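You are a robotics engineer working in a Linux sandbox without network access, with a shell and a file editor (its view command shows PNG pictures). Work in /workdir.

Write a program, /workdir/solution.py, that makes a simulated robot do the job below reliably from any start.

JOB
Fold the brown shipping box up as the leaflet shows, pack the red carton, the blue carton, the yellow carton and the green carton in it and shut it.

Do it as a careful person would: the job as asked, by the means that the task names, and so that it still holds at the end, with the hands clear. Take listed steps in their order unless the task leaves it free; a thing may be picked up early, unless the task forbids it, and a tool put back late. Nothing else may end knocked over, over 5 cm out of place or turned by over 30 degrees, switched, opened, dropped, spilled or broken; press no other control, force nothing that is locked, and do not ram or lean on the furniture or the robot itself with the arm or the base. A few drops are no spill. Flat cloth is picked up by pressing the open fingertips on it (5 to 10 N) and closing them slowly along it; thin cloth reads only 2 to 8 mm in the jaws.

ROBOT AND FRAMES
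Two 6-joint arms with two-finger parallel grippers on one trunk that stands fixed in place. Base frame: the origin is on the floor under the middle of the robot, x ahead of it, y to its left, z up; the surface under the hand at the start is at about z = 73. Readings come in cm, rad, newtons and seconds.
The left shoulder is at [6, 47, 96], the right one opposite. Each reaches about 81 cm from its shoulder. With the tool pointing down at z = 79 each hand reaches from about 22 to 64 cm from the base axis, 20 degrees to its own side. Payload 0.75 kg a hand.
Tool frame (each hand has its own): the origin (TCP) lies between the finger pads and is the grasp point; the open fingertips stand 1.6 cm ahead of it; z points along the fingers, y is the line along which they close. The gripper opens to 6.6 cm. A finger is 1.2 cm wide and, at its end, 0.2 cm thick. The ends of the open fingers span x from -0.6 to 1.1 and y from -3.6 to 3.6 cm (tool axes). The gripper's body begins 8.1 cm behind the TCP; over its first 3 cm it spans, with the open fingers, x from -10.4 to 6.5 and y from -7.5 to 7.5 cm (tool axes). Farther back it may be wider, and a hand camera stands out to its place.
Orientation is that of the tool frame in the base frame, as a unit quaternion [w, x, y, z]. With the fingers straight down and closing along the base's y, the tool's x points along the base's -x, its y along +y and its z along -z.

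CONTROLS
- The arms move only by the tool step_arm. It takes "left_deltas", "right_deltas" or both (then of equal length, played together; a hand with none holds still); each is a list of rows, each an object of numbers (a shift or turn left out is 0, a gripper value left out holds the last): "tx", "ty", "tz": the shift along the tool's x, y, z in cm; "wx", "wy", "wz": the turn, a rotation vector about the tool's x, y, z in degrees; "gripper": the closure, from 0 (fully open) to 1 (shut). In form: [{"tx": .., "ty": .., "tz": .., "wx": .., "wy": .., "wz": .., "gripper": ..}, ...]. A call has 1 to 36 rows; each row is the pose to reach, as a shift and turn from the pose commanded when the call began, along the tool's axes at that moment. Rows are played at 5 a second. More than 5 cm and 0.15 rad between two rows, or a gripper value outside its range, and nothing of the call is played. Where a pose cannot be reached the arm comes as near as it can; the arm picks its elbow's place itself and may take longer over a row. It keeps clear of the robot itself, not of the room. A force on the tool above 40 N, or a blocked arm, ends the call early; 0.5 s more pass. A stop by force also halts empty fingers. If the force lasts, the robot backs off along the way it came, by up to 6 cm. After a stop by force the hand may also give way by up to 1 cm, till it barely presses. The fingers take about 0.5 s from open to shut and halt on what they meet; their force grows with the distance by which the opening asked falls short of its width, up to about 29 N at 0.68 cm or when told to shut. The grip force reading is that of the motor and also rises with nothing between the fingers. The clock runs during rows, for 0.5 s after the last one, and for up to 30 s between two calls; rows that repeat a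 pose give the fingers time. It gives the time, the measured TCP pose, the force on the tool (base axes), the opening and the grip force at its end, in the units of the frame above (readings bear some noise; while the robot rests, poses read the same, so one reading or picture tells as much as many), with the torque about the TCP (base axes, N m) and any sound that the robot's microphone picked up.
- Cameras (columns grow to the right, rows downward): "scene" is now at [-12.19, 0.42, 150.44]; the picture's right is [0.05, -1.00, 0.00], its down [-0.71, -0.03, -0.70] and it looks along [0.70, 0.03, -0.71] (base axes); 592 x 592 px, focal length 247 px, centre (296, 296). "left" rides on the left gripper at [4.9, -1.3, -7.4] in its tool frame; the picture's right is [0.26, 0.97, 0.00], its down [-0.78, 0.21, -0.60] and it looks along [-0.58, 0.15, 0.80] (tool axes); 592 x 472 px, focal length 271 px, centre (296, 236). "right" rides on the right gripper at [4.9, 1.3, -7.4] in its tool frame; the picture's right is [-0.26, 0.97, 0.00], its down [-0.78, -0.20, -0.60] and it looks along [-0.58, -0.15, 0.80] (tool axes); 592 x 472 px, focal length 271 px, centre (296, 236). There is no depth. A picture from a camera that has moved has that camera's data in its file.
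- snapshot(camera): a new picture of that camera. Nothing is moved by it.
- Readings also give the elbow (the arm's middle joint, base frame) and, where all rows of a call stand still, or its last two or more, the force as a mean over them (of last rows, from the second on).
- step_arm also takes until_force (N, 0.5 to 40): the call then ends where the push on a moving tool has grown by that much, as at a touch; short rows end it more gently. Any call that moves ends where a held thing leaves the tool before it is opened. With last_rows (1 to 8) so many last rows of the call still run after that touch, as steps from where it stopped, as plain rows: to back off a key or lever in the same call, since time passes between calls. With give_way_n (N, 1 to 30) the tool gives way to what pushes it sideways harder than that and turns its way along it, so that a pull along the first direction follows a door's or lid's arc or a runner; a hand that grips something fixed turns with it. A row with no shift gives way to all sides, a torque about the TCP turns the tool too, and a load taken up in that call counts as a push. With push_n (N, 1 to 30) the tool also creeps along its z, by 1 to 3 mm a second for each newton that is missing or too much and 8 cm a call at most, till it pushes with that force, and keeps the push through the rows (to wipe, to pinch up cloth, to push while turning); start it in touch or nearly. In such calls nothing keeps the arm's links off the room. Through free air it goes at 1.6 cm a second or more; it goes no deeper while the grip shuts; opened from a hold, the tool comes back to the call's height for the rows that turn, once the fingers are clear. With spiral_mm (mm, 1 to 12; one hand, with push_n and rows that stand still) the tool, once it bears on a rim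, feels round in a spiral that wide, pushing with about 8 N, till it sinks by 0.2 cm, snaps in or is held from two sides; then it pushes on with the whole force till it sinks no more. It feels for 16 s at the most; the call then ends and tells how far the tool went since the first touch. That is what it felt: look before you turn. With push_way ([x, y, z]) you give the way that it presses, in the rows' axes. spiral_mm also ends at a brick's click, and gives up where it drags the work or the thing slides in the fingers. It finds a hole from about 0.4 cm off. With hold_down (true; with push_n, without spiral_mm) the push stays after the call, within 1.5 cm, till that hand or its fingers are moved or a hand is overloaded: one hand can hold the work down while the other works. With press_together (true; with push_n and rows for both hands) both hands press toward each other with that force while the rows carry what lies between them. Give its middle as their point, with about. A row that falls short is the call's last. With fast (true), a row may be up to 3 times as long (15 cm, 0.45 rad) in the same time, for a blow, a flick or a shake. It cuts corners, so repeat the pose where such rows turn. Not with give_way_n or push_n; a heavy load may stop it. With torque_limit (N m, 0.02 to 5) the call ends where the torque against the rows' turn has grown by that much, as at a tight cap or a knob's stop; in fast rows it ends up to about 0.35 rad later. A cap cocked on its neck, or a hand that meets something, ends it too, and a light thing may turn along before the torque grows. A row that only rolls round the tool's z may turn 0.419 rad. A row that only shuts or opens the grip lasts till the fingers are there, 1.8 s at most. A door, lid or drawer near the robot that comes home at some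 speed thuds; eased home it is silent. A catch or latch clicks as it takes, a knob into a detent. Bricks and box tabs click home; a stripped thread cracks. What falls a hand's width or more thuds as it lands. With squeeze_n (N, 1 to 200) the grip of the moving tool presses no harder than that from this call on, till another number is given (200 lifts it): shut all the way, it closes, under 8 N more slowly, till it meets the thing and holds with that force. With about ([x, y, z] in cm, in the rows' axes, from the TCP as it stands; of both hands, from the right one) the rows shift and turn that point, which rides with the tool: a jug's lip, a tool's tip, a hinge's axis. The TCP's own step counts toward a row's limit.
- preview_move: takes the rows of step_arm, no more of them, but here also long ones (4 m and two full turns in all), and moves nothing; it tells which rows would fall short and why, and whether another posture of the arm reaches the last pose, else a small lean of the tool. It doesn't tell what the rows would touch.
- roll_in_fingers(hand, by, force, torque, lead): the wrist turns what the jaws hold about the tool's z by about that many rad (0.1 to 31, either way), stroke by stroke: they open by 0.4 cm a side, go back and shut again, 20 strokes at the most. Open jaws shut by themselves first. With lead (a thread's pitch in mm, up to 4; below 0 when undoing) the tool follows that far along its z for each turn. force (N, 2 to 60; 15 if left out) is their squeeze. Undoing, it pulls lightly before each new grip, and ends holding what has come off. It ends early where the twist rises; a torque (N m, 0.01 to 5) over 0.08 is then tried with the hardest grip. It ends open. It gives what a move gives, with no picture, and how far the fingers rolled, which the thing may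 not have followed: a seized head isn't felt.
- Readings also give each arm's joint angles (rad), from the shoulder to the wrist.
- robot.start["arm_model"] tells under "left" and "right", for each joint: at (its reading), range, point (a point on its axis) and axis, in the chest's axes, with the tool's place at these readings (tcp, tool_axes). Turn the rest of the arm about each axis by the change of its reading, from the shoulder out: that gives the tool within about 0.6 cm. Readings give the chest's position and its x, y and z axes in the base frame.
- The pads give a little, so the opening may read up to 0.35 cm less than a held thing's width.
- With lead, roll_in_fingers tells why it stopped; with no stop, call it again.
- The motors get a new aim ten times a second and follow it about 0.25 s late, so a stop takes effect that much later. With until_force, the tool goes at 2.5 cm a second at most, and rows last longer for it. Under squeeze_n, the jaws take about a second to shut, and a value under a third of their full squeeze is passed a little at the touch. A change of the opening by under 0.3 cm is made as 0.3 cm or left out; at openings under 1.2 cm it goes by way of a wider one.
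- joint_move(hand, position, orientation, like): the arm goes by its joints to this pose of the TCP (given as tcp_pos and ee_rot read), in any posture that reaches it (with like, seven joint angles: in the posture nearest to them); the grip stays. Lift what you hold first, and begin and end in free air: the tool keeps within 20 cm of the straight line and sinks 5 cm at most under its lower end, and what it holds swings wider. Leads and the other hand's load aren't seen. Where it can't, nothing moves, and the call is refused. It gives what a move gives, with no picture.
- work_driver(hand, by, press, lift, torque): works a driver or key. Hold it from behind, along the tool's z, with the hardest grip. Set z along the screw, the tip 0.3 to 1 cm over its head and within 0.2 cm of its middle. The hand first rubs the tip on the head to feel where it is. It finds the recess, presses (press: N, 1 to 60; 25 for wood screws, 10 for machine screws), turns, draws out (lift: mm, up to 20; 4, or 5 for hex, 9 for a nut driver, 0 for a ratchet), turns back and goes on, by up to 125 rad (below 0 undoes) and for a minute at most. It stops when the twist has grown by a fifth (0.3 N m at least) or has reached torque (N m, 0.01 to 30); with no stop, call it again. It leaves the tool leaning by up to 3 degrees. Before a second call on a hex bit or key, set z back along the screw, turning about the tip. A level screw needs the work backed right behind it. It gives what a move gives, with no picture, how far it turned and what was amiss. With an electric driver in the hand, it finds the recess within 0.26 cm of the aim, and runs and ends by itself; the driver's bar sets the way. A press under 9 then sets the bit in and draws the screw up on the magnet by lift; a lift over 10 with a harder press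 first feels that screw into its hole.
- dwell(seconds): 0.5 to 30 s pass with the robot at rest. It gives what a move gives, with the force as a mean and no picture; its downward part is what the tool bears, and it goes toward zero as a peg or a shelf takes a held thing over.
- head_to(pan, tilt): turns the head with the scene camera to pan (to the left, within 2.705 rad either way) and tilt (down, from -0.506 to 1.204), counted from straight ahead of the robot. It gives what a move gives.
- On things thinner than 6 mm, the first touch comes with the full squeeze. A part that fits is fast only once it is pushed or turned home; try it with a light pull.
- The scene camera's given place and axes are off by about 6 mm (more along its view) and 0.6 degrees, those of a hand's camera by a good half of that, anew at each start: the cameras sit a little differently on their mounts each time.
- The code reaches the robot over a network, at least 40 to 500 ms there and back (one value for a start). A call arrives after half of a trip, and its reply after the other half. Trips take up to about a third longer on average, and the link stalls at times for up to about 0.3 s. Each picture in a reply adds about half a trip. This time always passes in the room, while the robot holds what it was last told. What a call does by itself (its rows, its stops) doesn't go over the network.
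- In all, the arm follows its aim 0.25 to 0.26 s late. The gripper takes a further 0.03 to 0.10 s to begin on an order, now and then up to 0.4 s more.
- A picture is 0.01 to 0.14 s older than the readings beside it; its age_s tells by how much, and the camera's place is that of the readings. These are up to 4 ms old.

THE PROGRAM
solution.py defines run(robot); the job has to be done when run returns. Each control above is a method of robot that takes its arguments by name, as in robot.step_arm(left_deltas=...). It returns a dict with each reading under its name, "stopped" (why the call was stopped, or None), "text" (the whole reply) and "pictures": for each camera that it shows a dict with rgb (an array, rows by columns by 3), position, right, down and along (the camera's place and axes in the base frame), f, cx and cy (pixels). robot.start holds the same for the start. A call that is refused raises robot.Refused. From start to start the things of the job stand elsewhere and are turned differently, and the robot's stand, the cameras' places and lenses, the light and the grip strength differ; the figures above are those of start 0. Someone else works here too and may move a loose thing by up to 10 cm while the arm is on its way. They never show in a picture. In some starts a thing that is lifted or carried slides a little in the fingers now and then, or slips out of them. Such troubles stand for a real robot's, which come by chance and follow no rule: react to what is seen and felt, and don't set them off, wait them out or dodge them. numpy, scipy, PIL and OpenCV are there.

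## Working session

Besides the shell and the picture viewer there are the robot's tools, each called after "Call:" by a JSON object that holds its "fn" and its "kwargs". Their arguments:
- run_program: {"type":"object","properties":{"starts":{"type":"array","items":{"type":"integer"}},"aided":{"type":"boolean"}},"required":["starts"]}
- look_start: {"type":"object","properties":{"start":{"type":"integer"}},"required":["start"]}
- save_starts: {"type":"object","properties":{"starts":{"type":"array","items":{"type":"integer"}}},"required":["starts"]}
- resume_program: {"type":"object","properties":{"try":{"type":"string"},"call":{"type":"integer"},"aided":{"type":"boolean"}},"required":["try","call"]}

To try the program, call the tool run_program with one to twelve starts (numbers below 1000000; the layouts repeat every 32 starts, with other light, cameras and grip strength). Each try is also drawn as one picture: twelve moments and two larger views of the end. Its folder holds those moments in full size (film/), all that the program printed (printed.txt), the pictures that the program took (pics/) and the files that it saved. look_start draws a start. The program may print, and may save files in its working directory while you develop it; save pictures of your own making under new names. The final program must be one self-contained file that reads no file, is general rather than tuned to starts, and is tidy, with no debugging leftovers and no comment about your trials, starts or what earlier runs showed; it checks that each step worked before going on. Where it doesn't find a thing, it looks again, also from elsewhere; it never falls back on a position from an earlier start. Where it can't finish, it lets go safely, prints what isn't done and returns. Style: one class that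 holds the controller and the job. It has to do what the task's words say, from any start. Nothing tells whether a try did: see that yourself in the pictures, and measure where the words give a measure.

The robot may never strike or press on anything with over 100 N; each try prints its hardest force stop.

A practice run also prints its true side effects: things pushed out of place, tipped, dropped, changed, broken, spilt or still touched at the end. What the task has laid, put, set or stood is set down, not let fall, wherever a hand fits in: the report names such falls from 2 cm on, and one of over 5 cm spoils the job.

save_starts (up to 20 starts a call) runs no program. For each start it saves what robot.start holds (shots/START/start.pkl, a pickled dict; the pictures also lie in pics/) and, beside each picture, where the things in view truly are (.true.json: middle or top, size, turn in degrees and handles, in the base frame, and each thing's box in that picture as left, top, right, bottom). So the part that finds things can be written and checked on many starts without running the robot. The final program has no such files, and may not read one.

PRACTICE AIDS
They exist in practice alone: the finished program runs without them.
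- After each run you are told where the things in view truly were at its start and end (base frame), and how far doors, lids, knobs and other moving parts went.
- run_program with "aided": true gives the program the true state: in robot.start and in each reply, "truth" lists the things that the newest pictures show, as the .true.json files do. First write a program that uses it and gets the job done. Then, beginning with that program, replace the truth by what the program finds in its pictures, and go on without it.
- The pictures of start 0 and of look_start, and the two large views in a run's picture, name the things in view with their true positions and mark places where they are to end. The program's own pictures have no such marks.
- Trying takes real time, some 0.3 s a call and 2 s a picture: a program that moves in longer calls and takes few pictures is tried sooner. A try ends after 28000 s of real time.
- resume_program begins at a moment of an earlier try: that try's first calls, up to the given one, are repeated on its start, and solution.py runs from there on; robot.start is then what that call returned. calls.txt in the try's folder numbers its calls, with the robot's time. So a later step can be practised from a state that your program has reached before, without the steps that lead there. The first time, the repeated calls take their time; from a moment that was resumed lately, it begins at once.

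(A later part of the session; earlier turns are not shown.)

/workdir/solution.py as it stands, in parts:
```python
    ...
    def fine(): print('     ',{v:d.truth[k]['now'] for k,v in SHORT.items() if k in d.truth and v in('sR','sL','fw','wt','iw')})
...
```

```bash
cd /workdir
cat > v1.py <<'EOF'
import pickle,json,numpy as np,cv2
np.set_printoptions(precision=2,suppress=True,linewidth=170)
ims=[]
for s in range(32):
    st=pickle.load(open(f'shots/{s}/start.pkl','rb')); T=json.load(open(f'shots/{s}/pics/000_scene.true.json'))['things']
    b=T[0]; P=st['pictures']
    from scipy.spatial.transform import Rotation as Ro
    o=''
    for h in('left','right'):
        w,x,y,z=st[h+'_ee_rot']; R=Ro.from_quat([x,y,z,w]).as_matrix(); p=P[h]
        o+=f" {R.T@(np.array(p['position'])-st[h+'_tcp_pos'])}{R.T@np.array(p['along'])} f{p['f']:.0f} w{st[h+'_gripper_width']}"
    if s%3==0: print(s,b['centre'],b['yaw'],st['chest position'],o,P['left']['cx'],P['left']['cy'])
    ims.append(cv2.resize(P['left']['rgb'],(222,177),interpolation=cv2.INTER_AREA))
cv2.imwrite('pics/a.png',np.vstack([np.hstack(ims[i:i+6]) for i in range(0,30,6)])[...,::-1])
print(st['arm_model']['left'])
EOF
python3 v1.py
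```

```text
0 [43.1, 3.1, 73.1] 161.0 [0.01, -0.0, 96.0]  [ 4.85 -1.22 -7.43][-0.58  0.15  0.8 ] f271 w6.59 [ 4.81  1.34 -7.34][-0.58 -0.15  0.8 ] f271 w6.59 296.0 236.0
3 [44.2, 9.6, 73.1] 146.0 [-0.01, -0.01, 95.99]  [ 4.83 -1.25 -7.44][-0.58  0.15  0.8 ] f271 w6.6 [ 4.83  1.36 -7.36][-0.58 -0.15  0.8 ] f271 w6.6 296.0 236.0
6 [44.1, 11.1, 73.1] 141.0 [-0.0, -0.0, 95.99]  [ 4.88 -1.28 -7.39][-0.58  0.15  0.8 ] f271 w6.6 [ 4.88  1.3  -7.33][-0.58 -0.15  0.8 ] f271 w6.6 296.0 236.0
9 [39.0, 15.7, 73.1] 164.0 [-0.01, 0.02, 95.98]  [ 4.85 -1.27 -7.44][-0.58  0.15  0.8 ] f271 w6.6 [ 4.92  1.39 -7.28][-0.58 -0.15  0.8 ] f271 w6.6 296.0 236.0
12 [43.4, 12.7, 73.1] -15.0 [-0.0, 0.01, 96.0]  [ 4.82 -1.3  -7.45][-0.58  0.15  0.8 ] f271 w6.6 [ 4.82  1.22 -7.3 ][-0.58 -0.15  0.8 ] f271 w6.6 296.0 236.0
15 [46.6, -0.5, 73.1] 180.0 [-0.01, 0.02, 96.0]  [ 4.87 -1.31 -7.4 ][-0.58  0.15  0.8 ] f271 w6.61 [ 4.92  1.29 -7.33][-0.58 -0.15  0.8 ] f271 w6.61 296.0 236.0
18 [43.3, 4.3, 73.1] -173.0 [0.0, 0.0, 96.0]  [ 4.88 -1.26 -7.41][-0.58  0.15  0.8 ] f271 w6.61 [ 4.94  1.36 -7.34][-0.58 -0.15  0.8 ] f271 w6.61 296.0 236.0
21 [35.3, -6.3, 73.1] 165.0 [-0.0, 0.01, 96.01]  [ 4.9  -1.3  -7.42][-0.58  0.15  0.8 ] f271 w6.6 [ 4.89  1.19 -7.32][-0.58 -0.15  0.8 ] f271 w6.6 296.0 236.0
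24 [45.3, 8.3, 73.1] 168.0 [-0.03, 0.01, 95.99]  [ 4.85 -1.34 -7.41][-0.58  0.15  0.8 ] f271 w6.6 [ 4.85  1.22 -7.35][-0.58 -0.15  0.8 ] f271 w6.6 296.0 236.0
27 [42.0, 5.3, 73.1] -173.0 [-0.0, -0.0, 96.0]  [ 4.88 -1.27 -7.41][-0.58  0.15  0.8 ] f271 w6.6 [ 4.92  1.32 -7.33][-0.58 -0.15  0.8 ] f271 w6.6 296.0 236.0
30 [39.4, 4.6, 73.1] -165.0 [-0.01, -0.0, 96.0]  [ 4.89 -1.31 -7.4 ][-0.58  0.15  0.8 ] f271 w6.59 [ 4.91  1.3  -7.32][-0.58 -0.15  0.8 ] f271 w6.59 296.0 236.0
{'at': [0.9074, 0.31032, 0.0, 1.38457, 0.0, 1.45979, 0.9053], 'range': [[-3.05433, 3.05433], [-1.81514, 1.22173], [0.0, 0.0], [0.03491, 3.10669], [-3.05433, 3.05433], [-1.8326, 2.19911], [-3.05433, 3.05433]], 'point': [[6.0, 47.0, -4.8], [6.0, 47.0, 0.0], [6.0, 47.0, 0.0], [15.13, 35.31, 26.75], [27.36, 19.68, 24.27], [33.47, 11.86, 23.03], [33.38, 11.97, 12.56]], 'axis': [[0.0, 0.0, -1.0], [0.7879, 0.6158, 0.0], [0.0, 0.0, 0.0], [0.7879, 0.6158, 0.0], [-0.611, 0.7818, 0.1239], [0.7879, 0.6158, 0.0], [0.0081, -0.0104, 0.9999]], 'slides': [False, False, False, False, False, False, False], 'tcp': [33.31, 12.07, 3.06], 'tool_axes': [[-1.0, 0.0013, 0.0073], [0.0013, 0.9999, 0.0104], [-0.0073, 0.0104, -0.9999]]}
```

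View /workdir/pics/a.png

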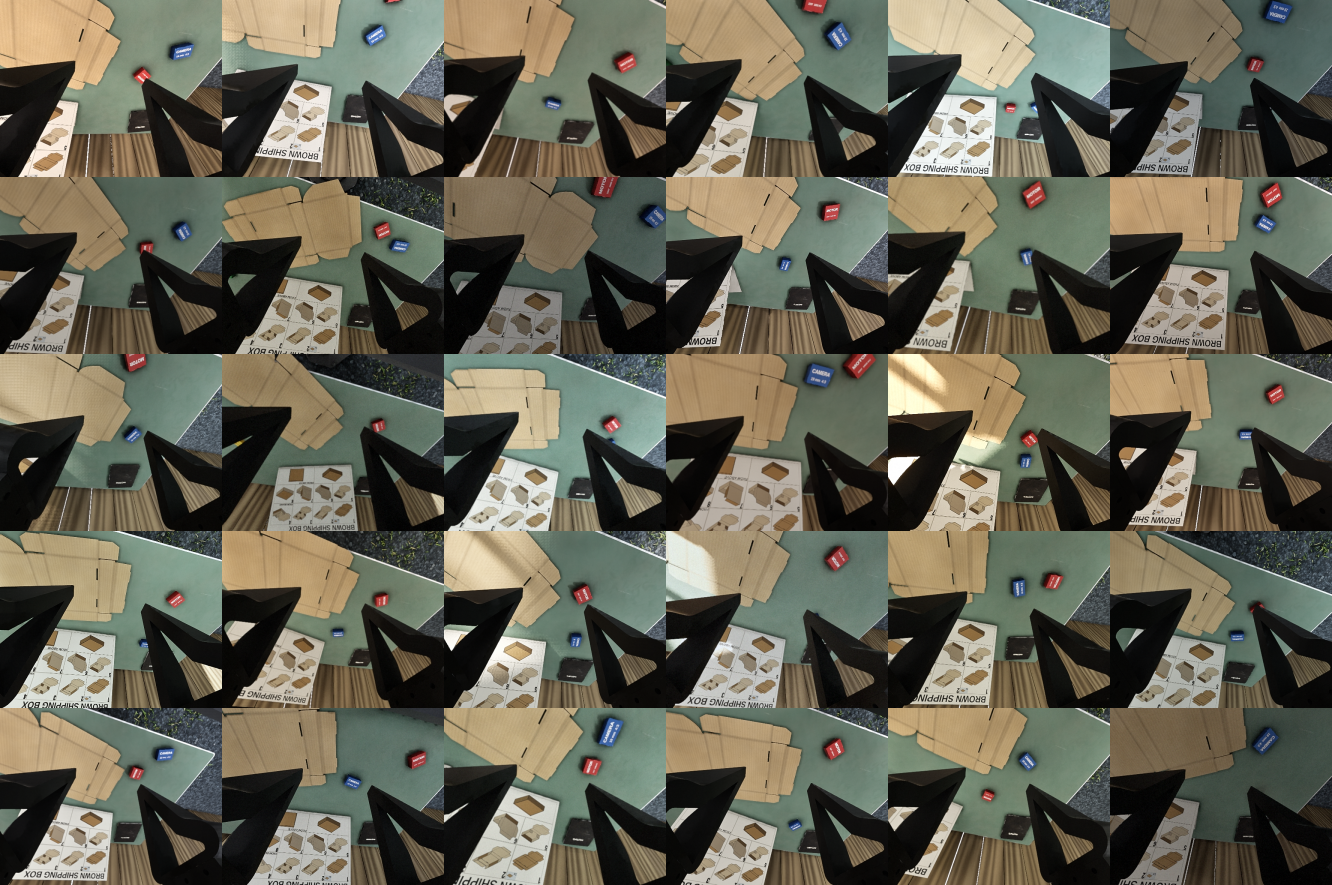

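```bash
cd /workdir && ls && cat core.py
```

```text
__pycache__
core.py
dev.py
dry.py
geo.py
job.py
job2.py
job_old.py
kin.py
lib.py
model.py
mont.py
pics
pnp.pkl
runs
s1.py
s2.py
shots
solution.py
start0
summ.py
t1.py
t10.py
t11.py
t2.py
t3.py
t4.py
t5.py
t6.py
t7.py
t8.py
t9.py
v1.py
vis0.py
import re

import numpy as np
from scipy.spatial import cKDTree
from scipy.spatial.transform import Rotation

HANDS = ("left", "right")
X, Y, Z = np.eye(3)
DOWN = np.diag([-1.0, 1.0, -1.0])
JOINTS = [0, 1, 3, 4, 5, 6]
TIP = 1.6
JAW = 6.6
LEAD_UP = np.array([3, 10, 9, 4, 2, 4]) / 1000
LEAD_DOWN = np.array([-3, -28, -7, -4, -5, -4]) / 1000
STIFFNESS = np.array([200, 270, 270, 60, 75, 40])


def unit(v):
    v = np.asarray(v, float)
    return v / np.linalg.norm(v)


def turn(vector):
    angle = np.sqrt(vector @ vector)
    if angle < 1e-12:
        return np.eye(3)
    x, y, z = vector / angle
    k = np.array([[0, -z, y], [z, 0, -x], [-y, x, 0]])
    return np.eye(3) + np.sin(angle) * k + (1 - np.cos(angle)) * (k @ k)


def rot(axis, degrees):
    return turn(unit(axis) * np.radians(degrees))


def rotvec(matrix):
    return Rotation.from_matrix(matrix).as_rotvec()


def frame(z, y):
    z = unit(z)
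    y = unit(y - z * (np.asarray(y) @ z))
    return np.column_stack([np.cross(y, z), y, z])


def block(x, y, depth):
    spans = [np.linspace(a, b, int(abs(b - a) / 1.6) + 2) for a, b in (x, y, (-depth[0], -depth[1]))]
    grid = np.array(np.meshgrid(*spans)).reshape(3, -1).T
    return grid[((grid == grid.min(0)) | (grid == grid.max(0))).any(1)]


BODY = np.vstack([block((-3, 3), (-7.5, 7.5), (9, 11.5)), block((-10.4, 3), (-3.2, 3.2), (11, 16)),
                  block((3, 6.5), (-3, 3), (8.5, 11.5)), block((-3.3, 3.3), (-3.3, 3.3), (16, 24))])
FINGER = np.array([[i * (0.6 + 0.31 * min(d, 7)), j * (0.2 + 0.36 * min(d, 7)), -d]
                   for d in np.arange(0, 9, 0.8) for i in (-1, 0, 1) for j in (0, 1)])


def hull(tip, tool, gap=JAW, *_):
    """Points on the outside of a gripper: its fingers from the tips up, then its body."""
    finger = FINGER + gap / 2 * Y
    return tip + np.vstack([np.stack([finger, finger * [1, -1, 1]], 1).reshape(-1, 3), BODY]) @ tool.T


class Failure(Exception):
    pass


class Core:
    def __init__(self, robot):
        self.robot = robot
        self.reading = robot.start
        self.model = {h: self.arm_model(h) for h in HANDS}
        self.offset = {h: np.zeros(6) for h in HANDS}
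        self.sent = {h: self.read_pose(h) for h in HANDS}
        self.aim = {h: self.joints(h) for h in HANDS}
        self.slip = {h: np.zeros(6) for h in HANDS}
        self.trim = {h: np.zeros(6) for h in HANDS}
        self.gap = {h: self.width(h) for h in HANDS}
        self.motor = dict(self.aim)
        self.push = {h: np.zeros(3) for h in HANDS}

    def arm_model(self, hand):
        m = self.robot.start["arm_model"][hand]
        chest = np.array(self.robot.start["chest position"])
        u, _, v = np.linalg.svd(np.array(m["tool_axes"]).T)
        return dict(
            at=np.array(m["at"])[JOINTS], range=np.array(m["range"])[JOINTS],
            point=np.array(m["point"])[JOINTS] + chest,
            axis=np.array([unit(m["axis"][j]) for j in JOINTS]),
            tip=np.array(m["tcp"]) + chest + TIP * (u @ v)[:, 2], tool=u @ v)

    def forward(self, hand, q, jacobian=False):
        m = self.model[hand]
        r, t, axes, points = np.eye(3), np.zeros(3), [], []
        for axis, point, angle in zip(m["axis"], m["point"], q - m["at"]):
            axes.append(r @ axis)
            points.append(r @ point + t)
            r = r @ turn(axis * angle)
            t = points[-1] - r @ point
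        tip = r @ m["tip"] + t
        if not jacobian:
            return tip, r @ m["tool"]
        axes = np.array(axes)
        return tip, r @ m["tool"], np.vstack([np.cross(axes, tip - np.array(points)).T, axes.T])

    def limits(self, hand):
        low, high = (self.model[hand]["range"] + self.offset[hand][:, None] + [0.04, -0.04]).T
        low[2], low[4] = 0.25, 0.05
        return low, high

    def slack(self, hand, q, error):
        low, high = self.limits(hand)
        return min((q - low).min(), (high - q).min(), 2 * (high - q)[1]) if error < 0.05 else -error

    def solve(self, hand, tip, tool):
        """The posture with the most slack that has the fingertips there."""
        model, found = self.model[hand], []
        wrist = tip - 21 * tool[:, 2] - model["point"][0]
        home = model["point"][4] - model["point"][0]
        bearing = (np.arctan2(wrist[1], wrist[0]) - np.arctan2(home[1], home[0])) * model["axis"][0][2]
        for twist in (0, 1.3, -1.3):
            q = np.array([model["at"][0] + bearing, 0.7, 1.4, twist, 1.0, 0])
            x = self.forward(hand, q)[1].T @ tool[:, 0]
            q[5] = np.arctan2(x[1], x[0]) * np.sign(model["axis"][5] @ model["tool"][:, 2])
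            q, error = self.inverse(hand, tip, tool, q)
            found.append((self.slack(hand, q, error), q))
            if error < 0.05:
                break
        return max(found, key=lambda f: f[0])

    def room(self, hand, poses, other=None):
        """The least slack along a way through these poses: in the joints, to the trunk and to the other hand."""
        least, q = self.solve(hand, *poses[0][:2])
        tree = None if other is None else cKDTree(other)
        for (p0, r0, *_), (p1, r1, gap, *_) in zip(poses[:1] + poses, poses):
            spin = rotvec(r0.T @ r1)
            count = int(max(np.linalg.norm(p1 - p0) / 4, np.linalg.norm(spin) / 0.2)) + 1
            for u in np.arange(1, count + 1) / count:
                if least < 0:
                    return least
                q, error = self.inverse(hand, p0 + u * (p1 - p0), r0 @ turn(u * spin), q)
                points = hull(*self.forward(hand, q - self.offset[hand]), gap)
                least = min(least, self.slack(hand, q, error),
                            np.maximum(points[:, 0] - 18, points[:, 2] - 83.2).min() / 3)
                if tree is not None:
                    least = min(least, (tree.query(points, distance_upper_bound=6)[0].min() - 1.5) / 8)
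        return least

    def travel(self, hand, tip, tool, gap=None):
        """Goes by the joints through free air, never lower than the lower end."""
        slack, goal = self.solve(hand, np.asarray(tip, float), tool)
        if slack < 0:
            raise Failure(f"the {hand} hand cannot reach {np.round(tip)}")
        start, (p0, r0) = self.aim[hand] + self.offset[hand], self.aimed(hand)
        gap = self.gap[hand] if gap is None else gap
        rows, last = [], (p0, r0)
        for u in np.linspace(0, 1, 121)[1:]:
            q = start + u * (goal - start)
            p, r = self.forward(hand, q)
            if u == 1 or np.linalg.norm(p - last[0]) > 2.8 or np.linalg.norm(rotvec(last[1].T @ r)) > 0.1:
                last = p.copy(), r
                floor = p0[2] + u * (tip[2] - p0[2])
                if p[2] < floor - 0.05:
                    q = self.inverse(hand, np.r_[p[:2], floor], r, q)[0]
                rows.append((q - self.offset[hand], self.gap[hand] + u * (gap - self.gap[hand]), np.zeros(3)))
        return self.play({hand: rows})

    def inverse(self, hand, tip, tool, q):
        low, high = self.limits(hand)
        weight = np.array([1, 1, 1, 10, 10, 10])
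        for _ in range(40):
            p, r, jac = self.forward(hand, q, True)
            error = np.r_[tip - p, rotvec(tool @ r.T)] * weight
            if np.linalg.norm(error) < 0.005:
                break
            jac = jac * weight[:, None]
            step = np.linalg.solve(jac.T @ jac + 0.1 * np.eye(6), jac.T @ error)
            q = np.clip(q + step * min(1, 0.4 / abs(step).max()), low, high)
        return q, np.linalg.norm(error)

    def read_pose(self, hand):
        w, x, y, z = self.reading[hand + "_ee_rot"]
        return np.array(self.reading[hand + "_tcp_pos"]), Rotation.from_quat([x, y, z, w]).as_matrix()

    def joints(self, hand):
        return np.array(self.reading[hand + "_joint angles"])[JOINTS]

    def width(self, hand):
        return self.reading[hand + "_gripper_width"]

    def force(self, hand):
        return np.array(self.reading[hand + "_contact_force"])

    def pose(self, hand):
        return self.forward(hand, self.joints(hand) + self.offset[hand])

    def aimed(self, hand):
        return self.forward(hand, self.aim[hand] + self.offset[hand])

    def plan(self, goals, step, swing):
        """goals: hand -> [(tip, tool, gap, push)]; gives hand -> [(joint angles, gap, push)], one for each row."""
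        last = {h: (*self.aimed(h), self.gap[h], self.push[h]) for h in goals}
        q = {h: self.aim[h] + self.offset[h] for h in goals}
        rows = {h: [] for h in goals}
        for k in range(max(map(len, goals.values()))):
            goal = {}
            for h, way in goals.items():
                tip, tool, gap, push = (*way[min(k, len(way) - 1)], None, None)[:4]
                goal[h] = (np.asarray(tip, float), tool, last[h][2] if gap is None else gap,
                           np.zeros(3) if push is None else np.asarray(push, float))
            count = max(max(np.linalg.norm(goal[h][0] - last[h][0]) / step,
                            np.linalg.norm(rotvec(last[h][1].T @ goal[h][1])) / swing,
                            np.linalg.norm(goal[h][3] - last[h][3]) / 5) for h in goals)
            count = max(1, int(np.ceil(count - 1e-3)))
            for h in goals:
                (p0, r0, g0, f0), (p1, r1, g1, f1) = last[h], goal[h]
                for u in np.arange(1, count + 1) / count:
                    q[h], error = self.inverse(h, p0 + u * (p1 - p0), r0 @ turn(u * rotvec(r0.T @ r1)), q[h])
                    if error > 0.4:
                        raise Failure(f"the {h} hand cannot reach {np.round(p0 + u * (p1 - p0), 1)} {q[h]}")
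                    gap = g0 + u * (g1 - g0)
                    rows[h].append((q[h] - self.offset[h], 0 if g1 == 0 and gap < 0.8 else gap, f0 + u * (f1 - f0)))
            last = goal
        return rows

    def play(self, rows, lead=1.0, **options):
        total = len(next(iter(rows.values())))
        poses = {}
        for h, way in rows.items():
            poses[h] = []
            for q, gap, push in way:
                self.slip[h] = np.clip(self.slip[h] + (q - self.aim[h]) / 0.002, -1, 1)
                self.aim[h], self.push[h] = q, push
                ahead = (LEAD_UP + LEAD_DOWN) / 2 + lead * self.slip[h] * (LEAD_UP - LEAD_DOWN) / 2
                bend = push @ self.forward(h, q + self.offset[h], True)[2][:3] / 100 / STIFFNESS
                self.motor[h] = q + ahead + bend + self.trim[h]
                tip, tool = self.forward(h, self.motor[h])
                poses[h].append((tip - TIP * tool[:, 2], tool, gap))
        first = 0
        while first < total:
            deltas = {}
            for h in poses:
                p0, r0 = self.sent[h]
                deltas[h + "_deltas"] = []
                for p, r, gap in poses[h][first:first + 36]:
                    values = np.r_[r0.T @ (p - p0), np.degrees(rotvec(r0.T @ r)), np.clip(round(20 - 20 * gap / JAW) / 20, 0, 1)]
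                    deltas[h + "_deltas"].append(dict(zip(("tx", "ty", "tz", "wx", "wy", "wz", "gripper"), map(float, values))))
                self.sent[h], self.gap[h] = (p, r), gap
            self.reading = self.robot.step_arm(**deltas, **options)
            stop, wanted = self.reading["stopped"] or "", dict(self.sent)
            if stop or "out of reach" in self.reading["text"]:
                self.sent = {h: self.read_pose(h) for h in HANDS}
            if "left the tool" in stop:
                for h in HANDS:
                    poses.setdefault(h, [(*wanted[h], self.gap[h])] * total)
                first += max(0, int(re.search(r"row (\d+)", stop).group(1)) - 1)
                for h in HANDS:
                    (p0, r0), (p, r, gap) = self.sent[h], poses[h][first]
                    poses[h].insert(first, ((p0 + p) / 2, r0 @ turn(rotvec(r0.T @ r) / 2), gap))
                total += 1
            elif stop or "out of reach" in self.reading["text"]:
                for h in HANDS:
                    self.aim[h], self.push[h] = self.joints(h), np.zeros(3)
                self.after_call(rows)
                if not stop or "out of reach" in stop:
                    raise Failure("a pose was out of reach")
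                return False
            else:
                first += 36
            self.after_call(rows)
        return True

    def after_call(self, rows):
        pass

    def move(self, goals, step=2.2, swing=0.1, **options):
        return self.play(self.plan(goals, step, swing), **options)

    def go(self, hand, tip, tool=None, gap=None, push=None, **options):
        return self.move({hand: [(tip, self.aimed(hand)[1] if tool is None else tool, gap, push)]}, **options)
```

```bash
cd /workdir && cat dev.py && cat model.py
```

```text
STATE=('sent','aim','slip','gap','motor','push')
import copy, pickle, numpy as np
from core import *
np.set_printoptions(precision=2,suppress=True,linewidth=170)
SHORT={'right side':'sR','left side':'sL','right front ear':'feR','left front ear':'feL','right back ear':'beR','left back ear':'beL','front wall':'fw','wall top':'wt','inner wall':'iw','back wall':'bw','lid':'lid','lid flap':'flap','right lid wing':'wR','left lid wing':'wL'}
class DevMix:
    n=0; verbose=True
    def dev_init(s):
        s.log=[]; s.truth={}; s.take(s.robot.start); s.out=[]
    def restore(s,run):
        if not run or s.robot.start['time']<.1: return
        old=[o for o in pickle.load(open(f'/workdir/runs/{run}/out.pkl','rb')) if o['time']<=s.robot.start['time']+.01]
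        for k,v in old[-1]['state'].items(): setattr(s,k,v)
        s.out=old
        s.n=max(int(l.split()[0]) for l in open(f'/workdir/runs/{run}/calls.txt') if l[0].isdigit() and float(l.split()[1])<=s.robot.start['time']+.06)
    def take(s,r):
        s.truth={}
        for t in r.get('truth',[]) or []:
            s.truth[t['name'].replace('brown shipping box','').strip() or 'box']=t
    def tstr(s):
        b=s.truth.get('box')
        return (f"{b['centre']} {b['yaw']} t{b['tilt']} " if b else '')+' '.join(f"{v}={s.truth[k]['now']:.0f}" for k,v in SHORT.items() if k in s.truth and abs(s.truth[k]['now'])>=1)
    def after_call(s,rows):
        s.n+=1; r=s.reading; s.take(r)
        odd=[l for l in r['text'].split('\n') if not l.startswith(('time','left_','right_','chest','head','left joints','right joints','truth','stops so far','stopped in'))]
        if odd or r['stopped']: print('  !!',s.n,(r['stopped'] or '')[:90],odd)
        s.out.append(dict(time=r['time'],state=copy.deepcopy({k:getattr(s,k) for k in STATE}),n=s.n,stopped=r['stopped'],truth=s.truth,**{h:dict(cmd=s.motor[h].copy(),q=s.joints(h),F=s.force(h),T=np.array(r[h+'_ft_torque']),w=s.width(h),ff=r[h+'_finger_force']) for h in HANDS}))
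        if s.verbose:
            o=f"#{s.n}"
            for h in rows:
                p,R=s.pose(h); c,C=s.aimed(h)
                o+=f" {h[0].upper()}{s.B.T@(p-s.c)} e{s.B.T@(p-c)} F{(s.B.T@s.force(h)).round(0)} w{s.width(h):.1f}/{r[h+'_finger_force']:.0f}"
            print(o,'|',s.tstr())
    def snap(s,c,tag=''):
        r=s.robot.snapshot(camera=c); s.n+=1; s.take(r)
        s.log.append(dict(n=s.n,cam=c,tag=tag,pic=r['pictures'][c],r={k:v for k,v in s.reading.items() if k not in('pictures','text','arm_model')},truth=s.truth))
        if s.verbose: print(f'#{s.n} snap',c,tag,s.tstr())
        return r['pictures'][c]
    def why(s,hand,poses,other):
        out=[]; q=s.solve(hand,*poses[0][:2])[1]; tree=cKDTree(other)
        for (p0,r0,*_),(p1,r1,gap,*_) in zip(poses[:1]+poses,poses):
            spin=rotvec(r0.T@r1)
            for u in np.linspace(0,1,6)[1:]: q,e=s.inverse(hand,p0+u*(p1-p0),r0@turn(u*spin),q)
            pts=hull(*s.forward(hand,q-s.offset[hand]),gap); lo,hi=s.limits(hand); m=np.minimum(q-lo,hi-q); j=m.argmin()
            out.append(f"j{j}={m[j]:.2f}{'!' if e>.05 else ''} b{np.maximum(pts[:,0]-18,pts[:,2]-83.2).min():.1f} h{tree.query(pts)[0].min():.1f}")
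        return ' | '.join(out)
    def save(s): pickle.dump(s.log,open('log.pkl','wb')); pickle.dump(s.out,open('out.pkl','wb'))
    def from_truth(s):
        b=s.truth['box']; s.B=rot(Z,b['yaw']); s.c=np.array([*b['centre'][:2],73.])
    def W(s,*p): return s.c+s.B@np.array(p,float)
class Dev(DevMix,Core):
    def __init__(s,robot):
        if 'arm_model' not in robot.start: robot.start['arm_model']=pickle.load(open('/workdir/shots/0/start.pkl','rb'))['arm_model']
        Core.__init__(s,robot); s.dev_init()
CAL0={'left':np.radians([1.22,0.7,-0.68,-4.81,1.65,-4.27]),'right':np.radians([-1.29,0.18,-0.91,3.15,1.67,-2.62])}
MOUNT={'left':(np.array([4.86,-1.28,-7.41]),np.array([[.26,.97,0],[-.78,.21,-.6],[-.58,.15,.8]]).T),'right':(np.array([4.86,1.29,-7.33]),np.array([[-.26,.97,0],[-.78,-.2,-.6],[-.58,-.15,.8]]).T)}
def look_pose(h,cam,target,down=-Z):
    t,M=MOUNT[h]; u,_,v=np.linalg.svd(M); M=u@v
    C=frame(np.asarray(target,float)-cam,down); R=C@M.T
    return np.asarray(cam)-R@t+TIP*R[:,2],R
from core import *
# name: parent, point on the hinge, outward direction, outline (all in the flat blank)
def both(half): return half+[(-x,y) for x,y in half[::-1]]
def mirror(o): return [(-x,y) for x,y in o[::-1]]
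SIDE=[(9.65,-7.8),(14.43,-7.8),(14.43,7.8),(9.65,7.8)]
FEAR=[(10,-7.8),(10,-13.52),(13.2,-13.52),(14.22,-11.55),(14.25,-7.8)]
BEAR=[(14.25,7.8),(14.25,11.4),(13.15,13.35),(10,13.35),(10,7.8)]
WING=[(9.2,13.3),(9.7,13.6),(10.6,14.3),(11.5,15.3),(12.3,16.6),(13,18.05),(13,26.1),(9.2,27.7)]
PANELS={
 'base':(None,(0,0),None,both([(9.65,-8.15),(9.65,8.15)])),
 'sR':('base',(9.65,0),X,SIDE),'sL':('base',(-9.65,0),-X,mirror(SIDE)),
 'feR':('sR',(12,-7.8),-Y,FEAR),'feL':('sL',(-12,-7.8),-Y,mirror(FEAR)),
 'beR':('sR',(12,7.8),Y,BEAR),'beL':('sL',(-12,7.8),Y,mirror(BEAR)),
 'fw':('base',(0,-8.15),-Y,both([(9.8,-12.95),(9.8,-8.15)])),
 'wt':('fw',(0,-12.95),-Y,both([(9.3,-13.65),(9.3,-12.95)])),
 'iw':('wt',(0,-13.65),-Y,both([(9.05,-17.95),(9.3,-13.65)])),
 'bw':('base',(0,8.15),Y,both([(9.8,8.15),(9.8,12.95)])),
 'lid':('bw',(0,12.95),Y,both([(9.2,12.95),(9.2,28.25)])),
 'flap':('lid',(0,28.25),Y,both([(8.6,28.25),(7.45,32.2)])),
 'wR':('lid',(9.2,22),X,WING),'wL':('lid',(-9.2,22),-X,mirror(WING)),
}
def places(c,B,ang):
    """panel -> (R,t): flat coordinates to base frame"""
    out={'base':(B,c)}
    for k,(parent,p,u,_) in PANELS.items():
        if parent:
            R,t=out[parent]; H=np.array([*p,.15]); T=rot(np.cross(u,Z),ang.get(k,0))
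            out[k]=(R@T,t+R@(H-T@H))
    return out
import cv2
def fill(poly,step=.4):
    P=np.array(poly,np.float32); g=np.array(np.meshgrid(*[np.linspace(a,b,int((b-a)/step)+2) for a,b in zip(P.min(0),P.max(0))])).reshape(2,-1).T
    g=g[[cv2.pointPolygonTest(P,tuple(map(float,p)),True)>-.02 for p in g]]
    return np.c_[g,np.full(len(g),.15)]
FILL={k:fill(v[3]) for k,v in PANELS.items()}
BOXES=np.array([[-3,3,-7.5,7.5,9,11.5],[-10.4,3,-3.2,3.2,11,16],[3,6.5,-3,3,8.5,11.5],[-3.3,3.3,-3.3,3.3,16,24]])
def gap_to(points,tip,tool,gap):
    q=(points-tip)@tool*[1,1,-1]; d=np.clip(q[:,2],0,7); y=abs(q[:,1])-gap/2
    finger=np.max([(abs(q[:,0])-.6-.31*d)*.95,-y,(y-.2-.36*d)*.94,-q[:,2],q[:,2]-9],0)
    body=np.min([np.maximum(b[::2]-q,q-b[1::2]).max(1) for b in BOXES],0)
    return finger.min(),body.min()
```

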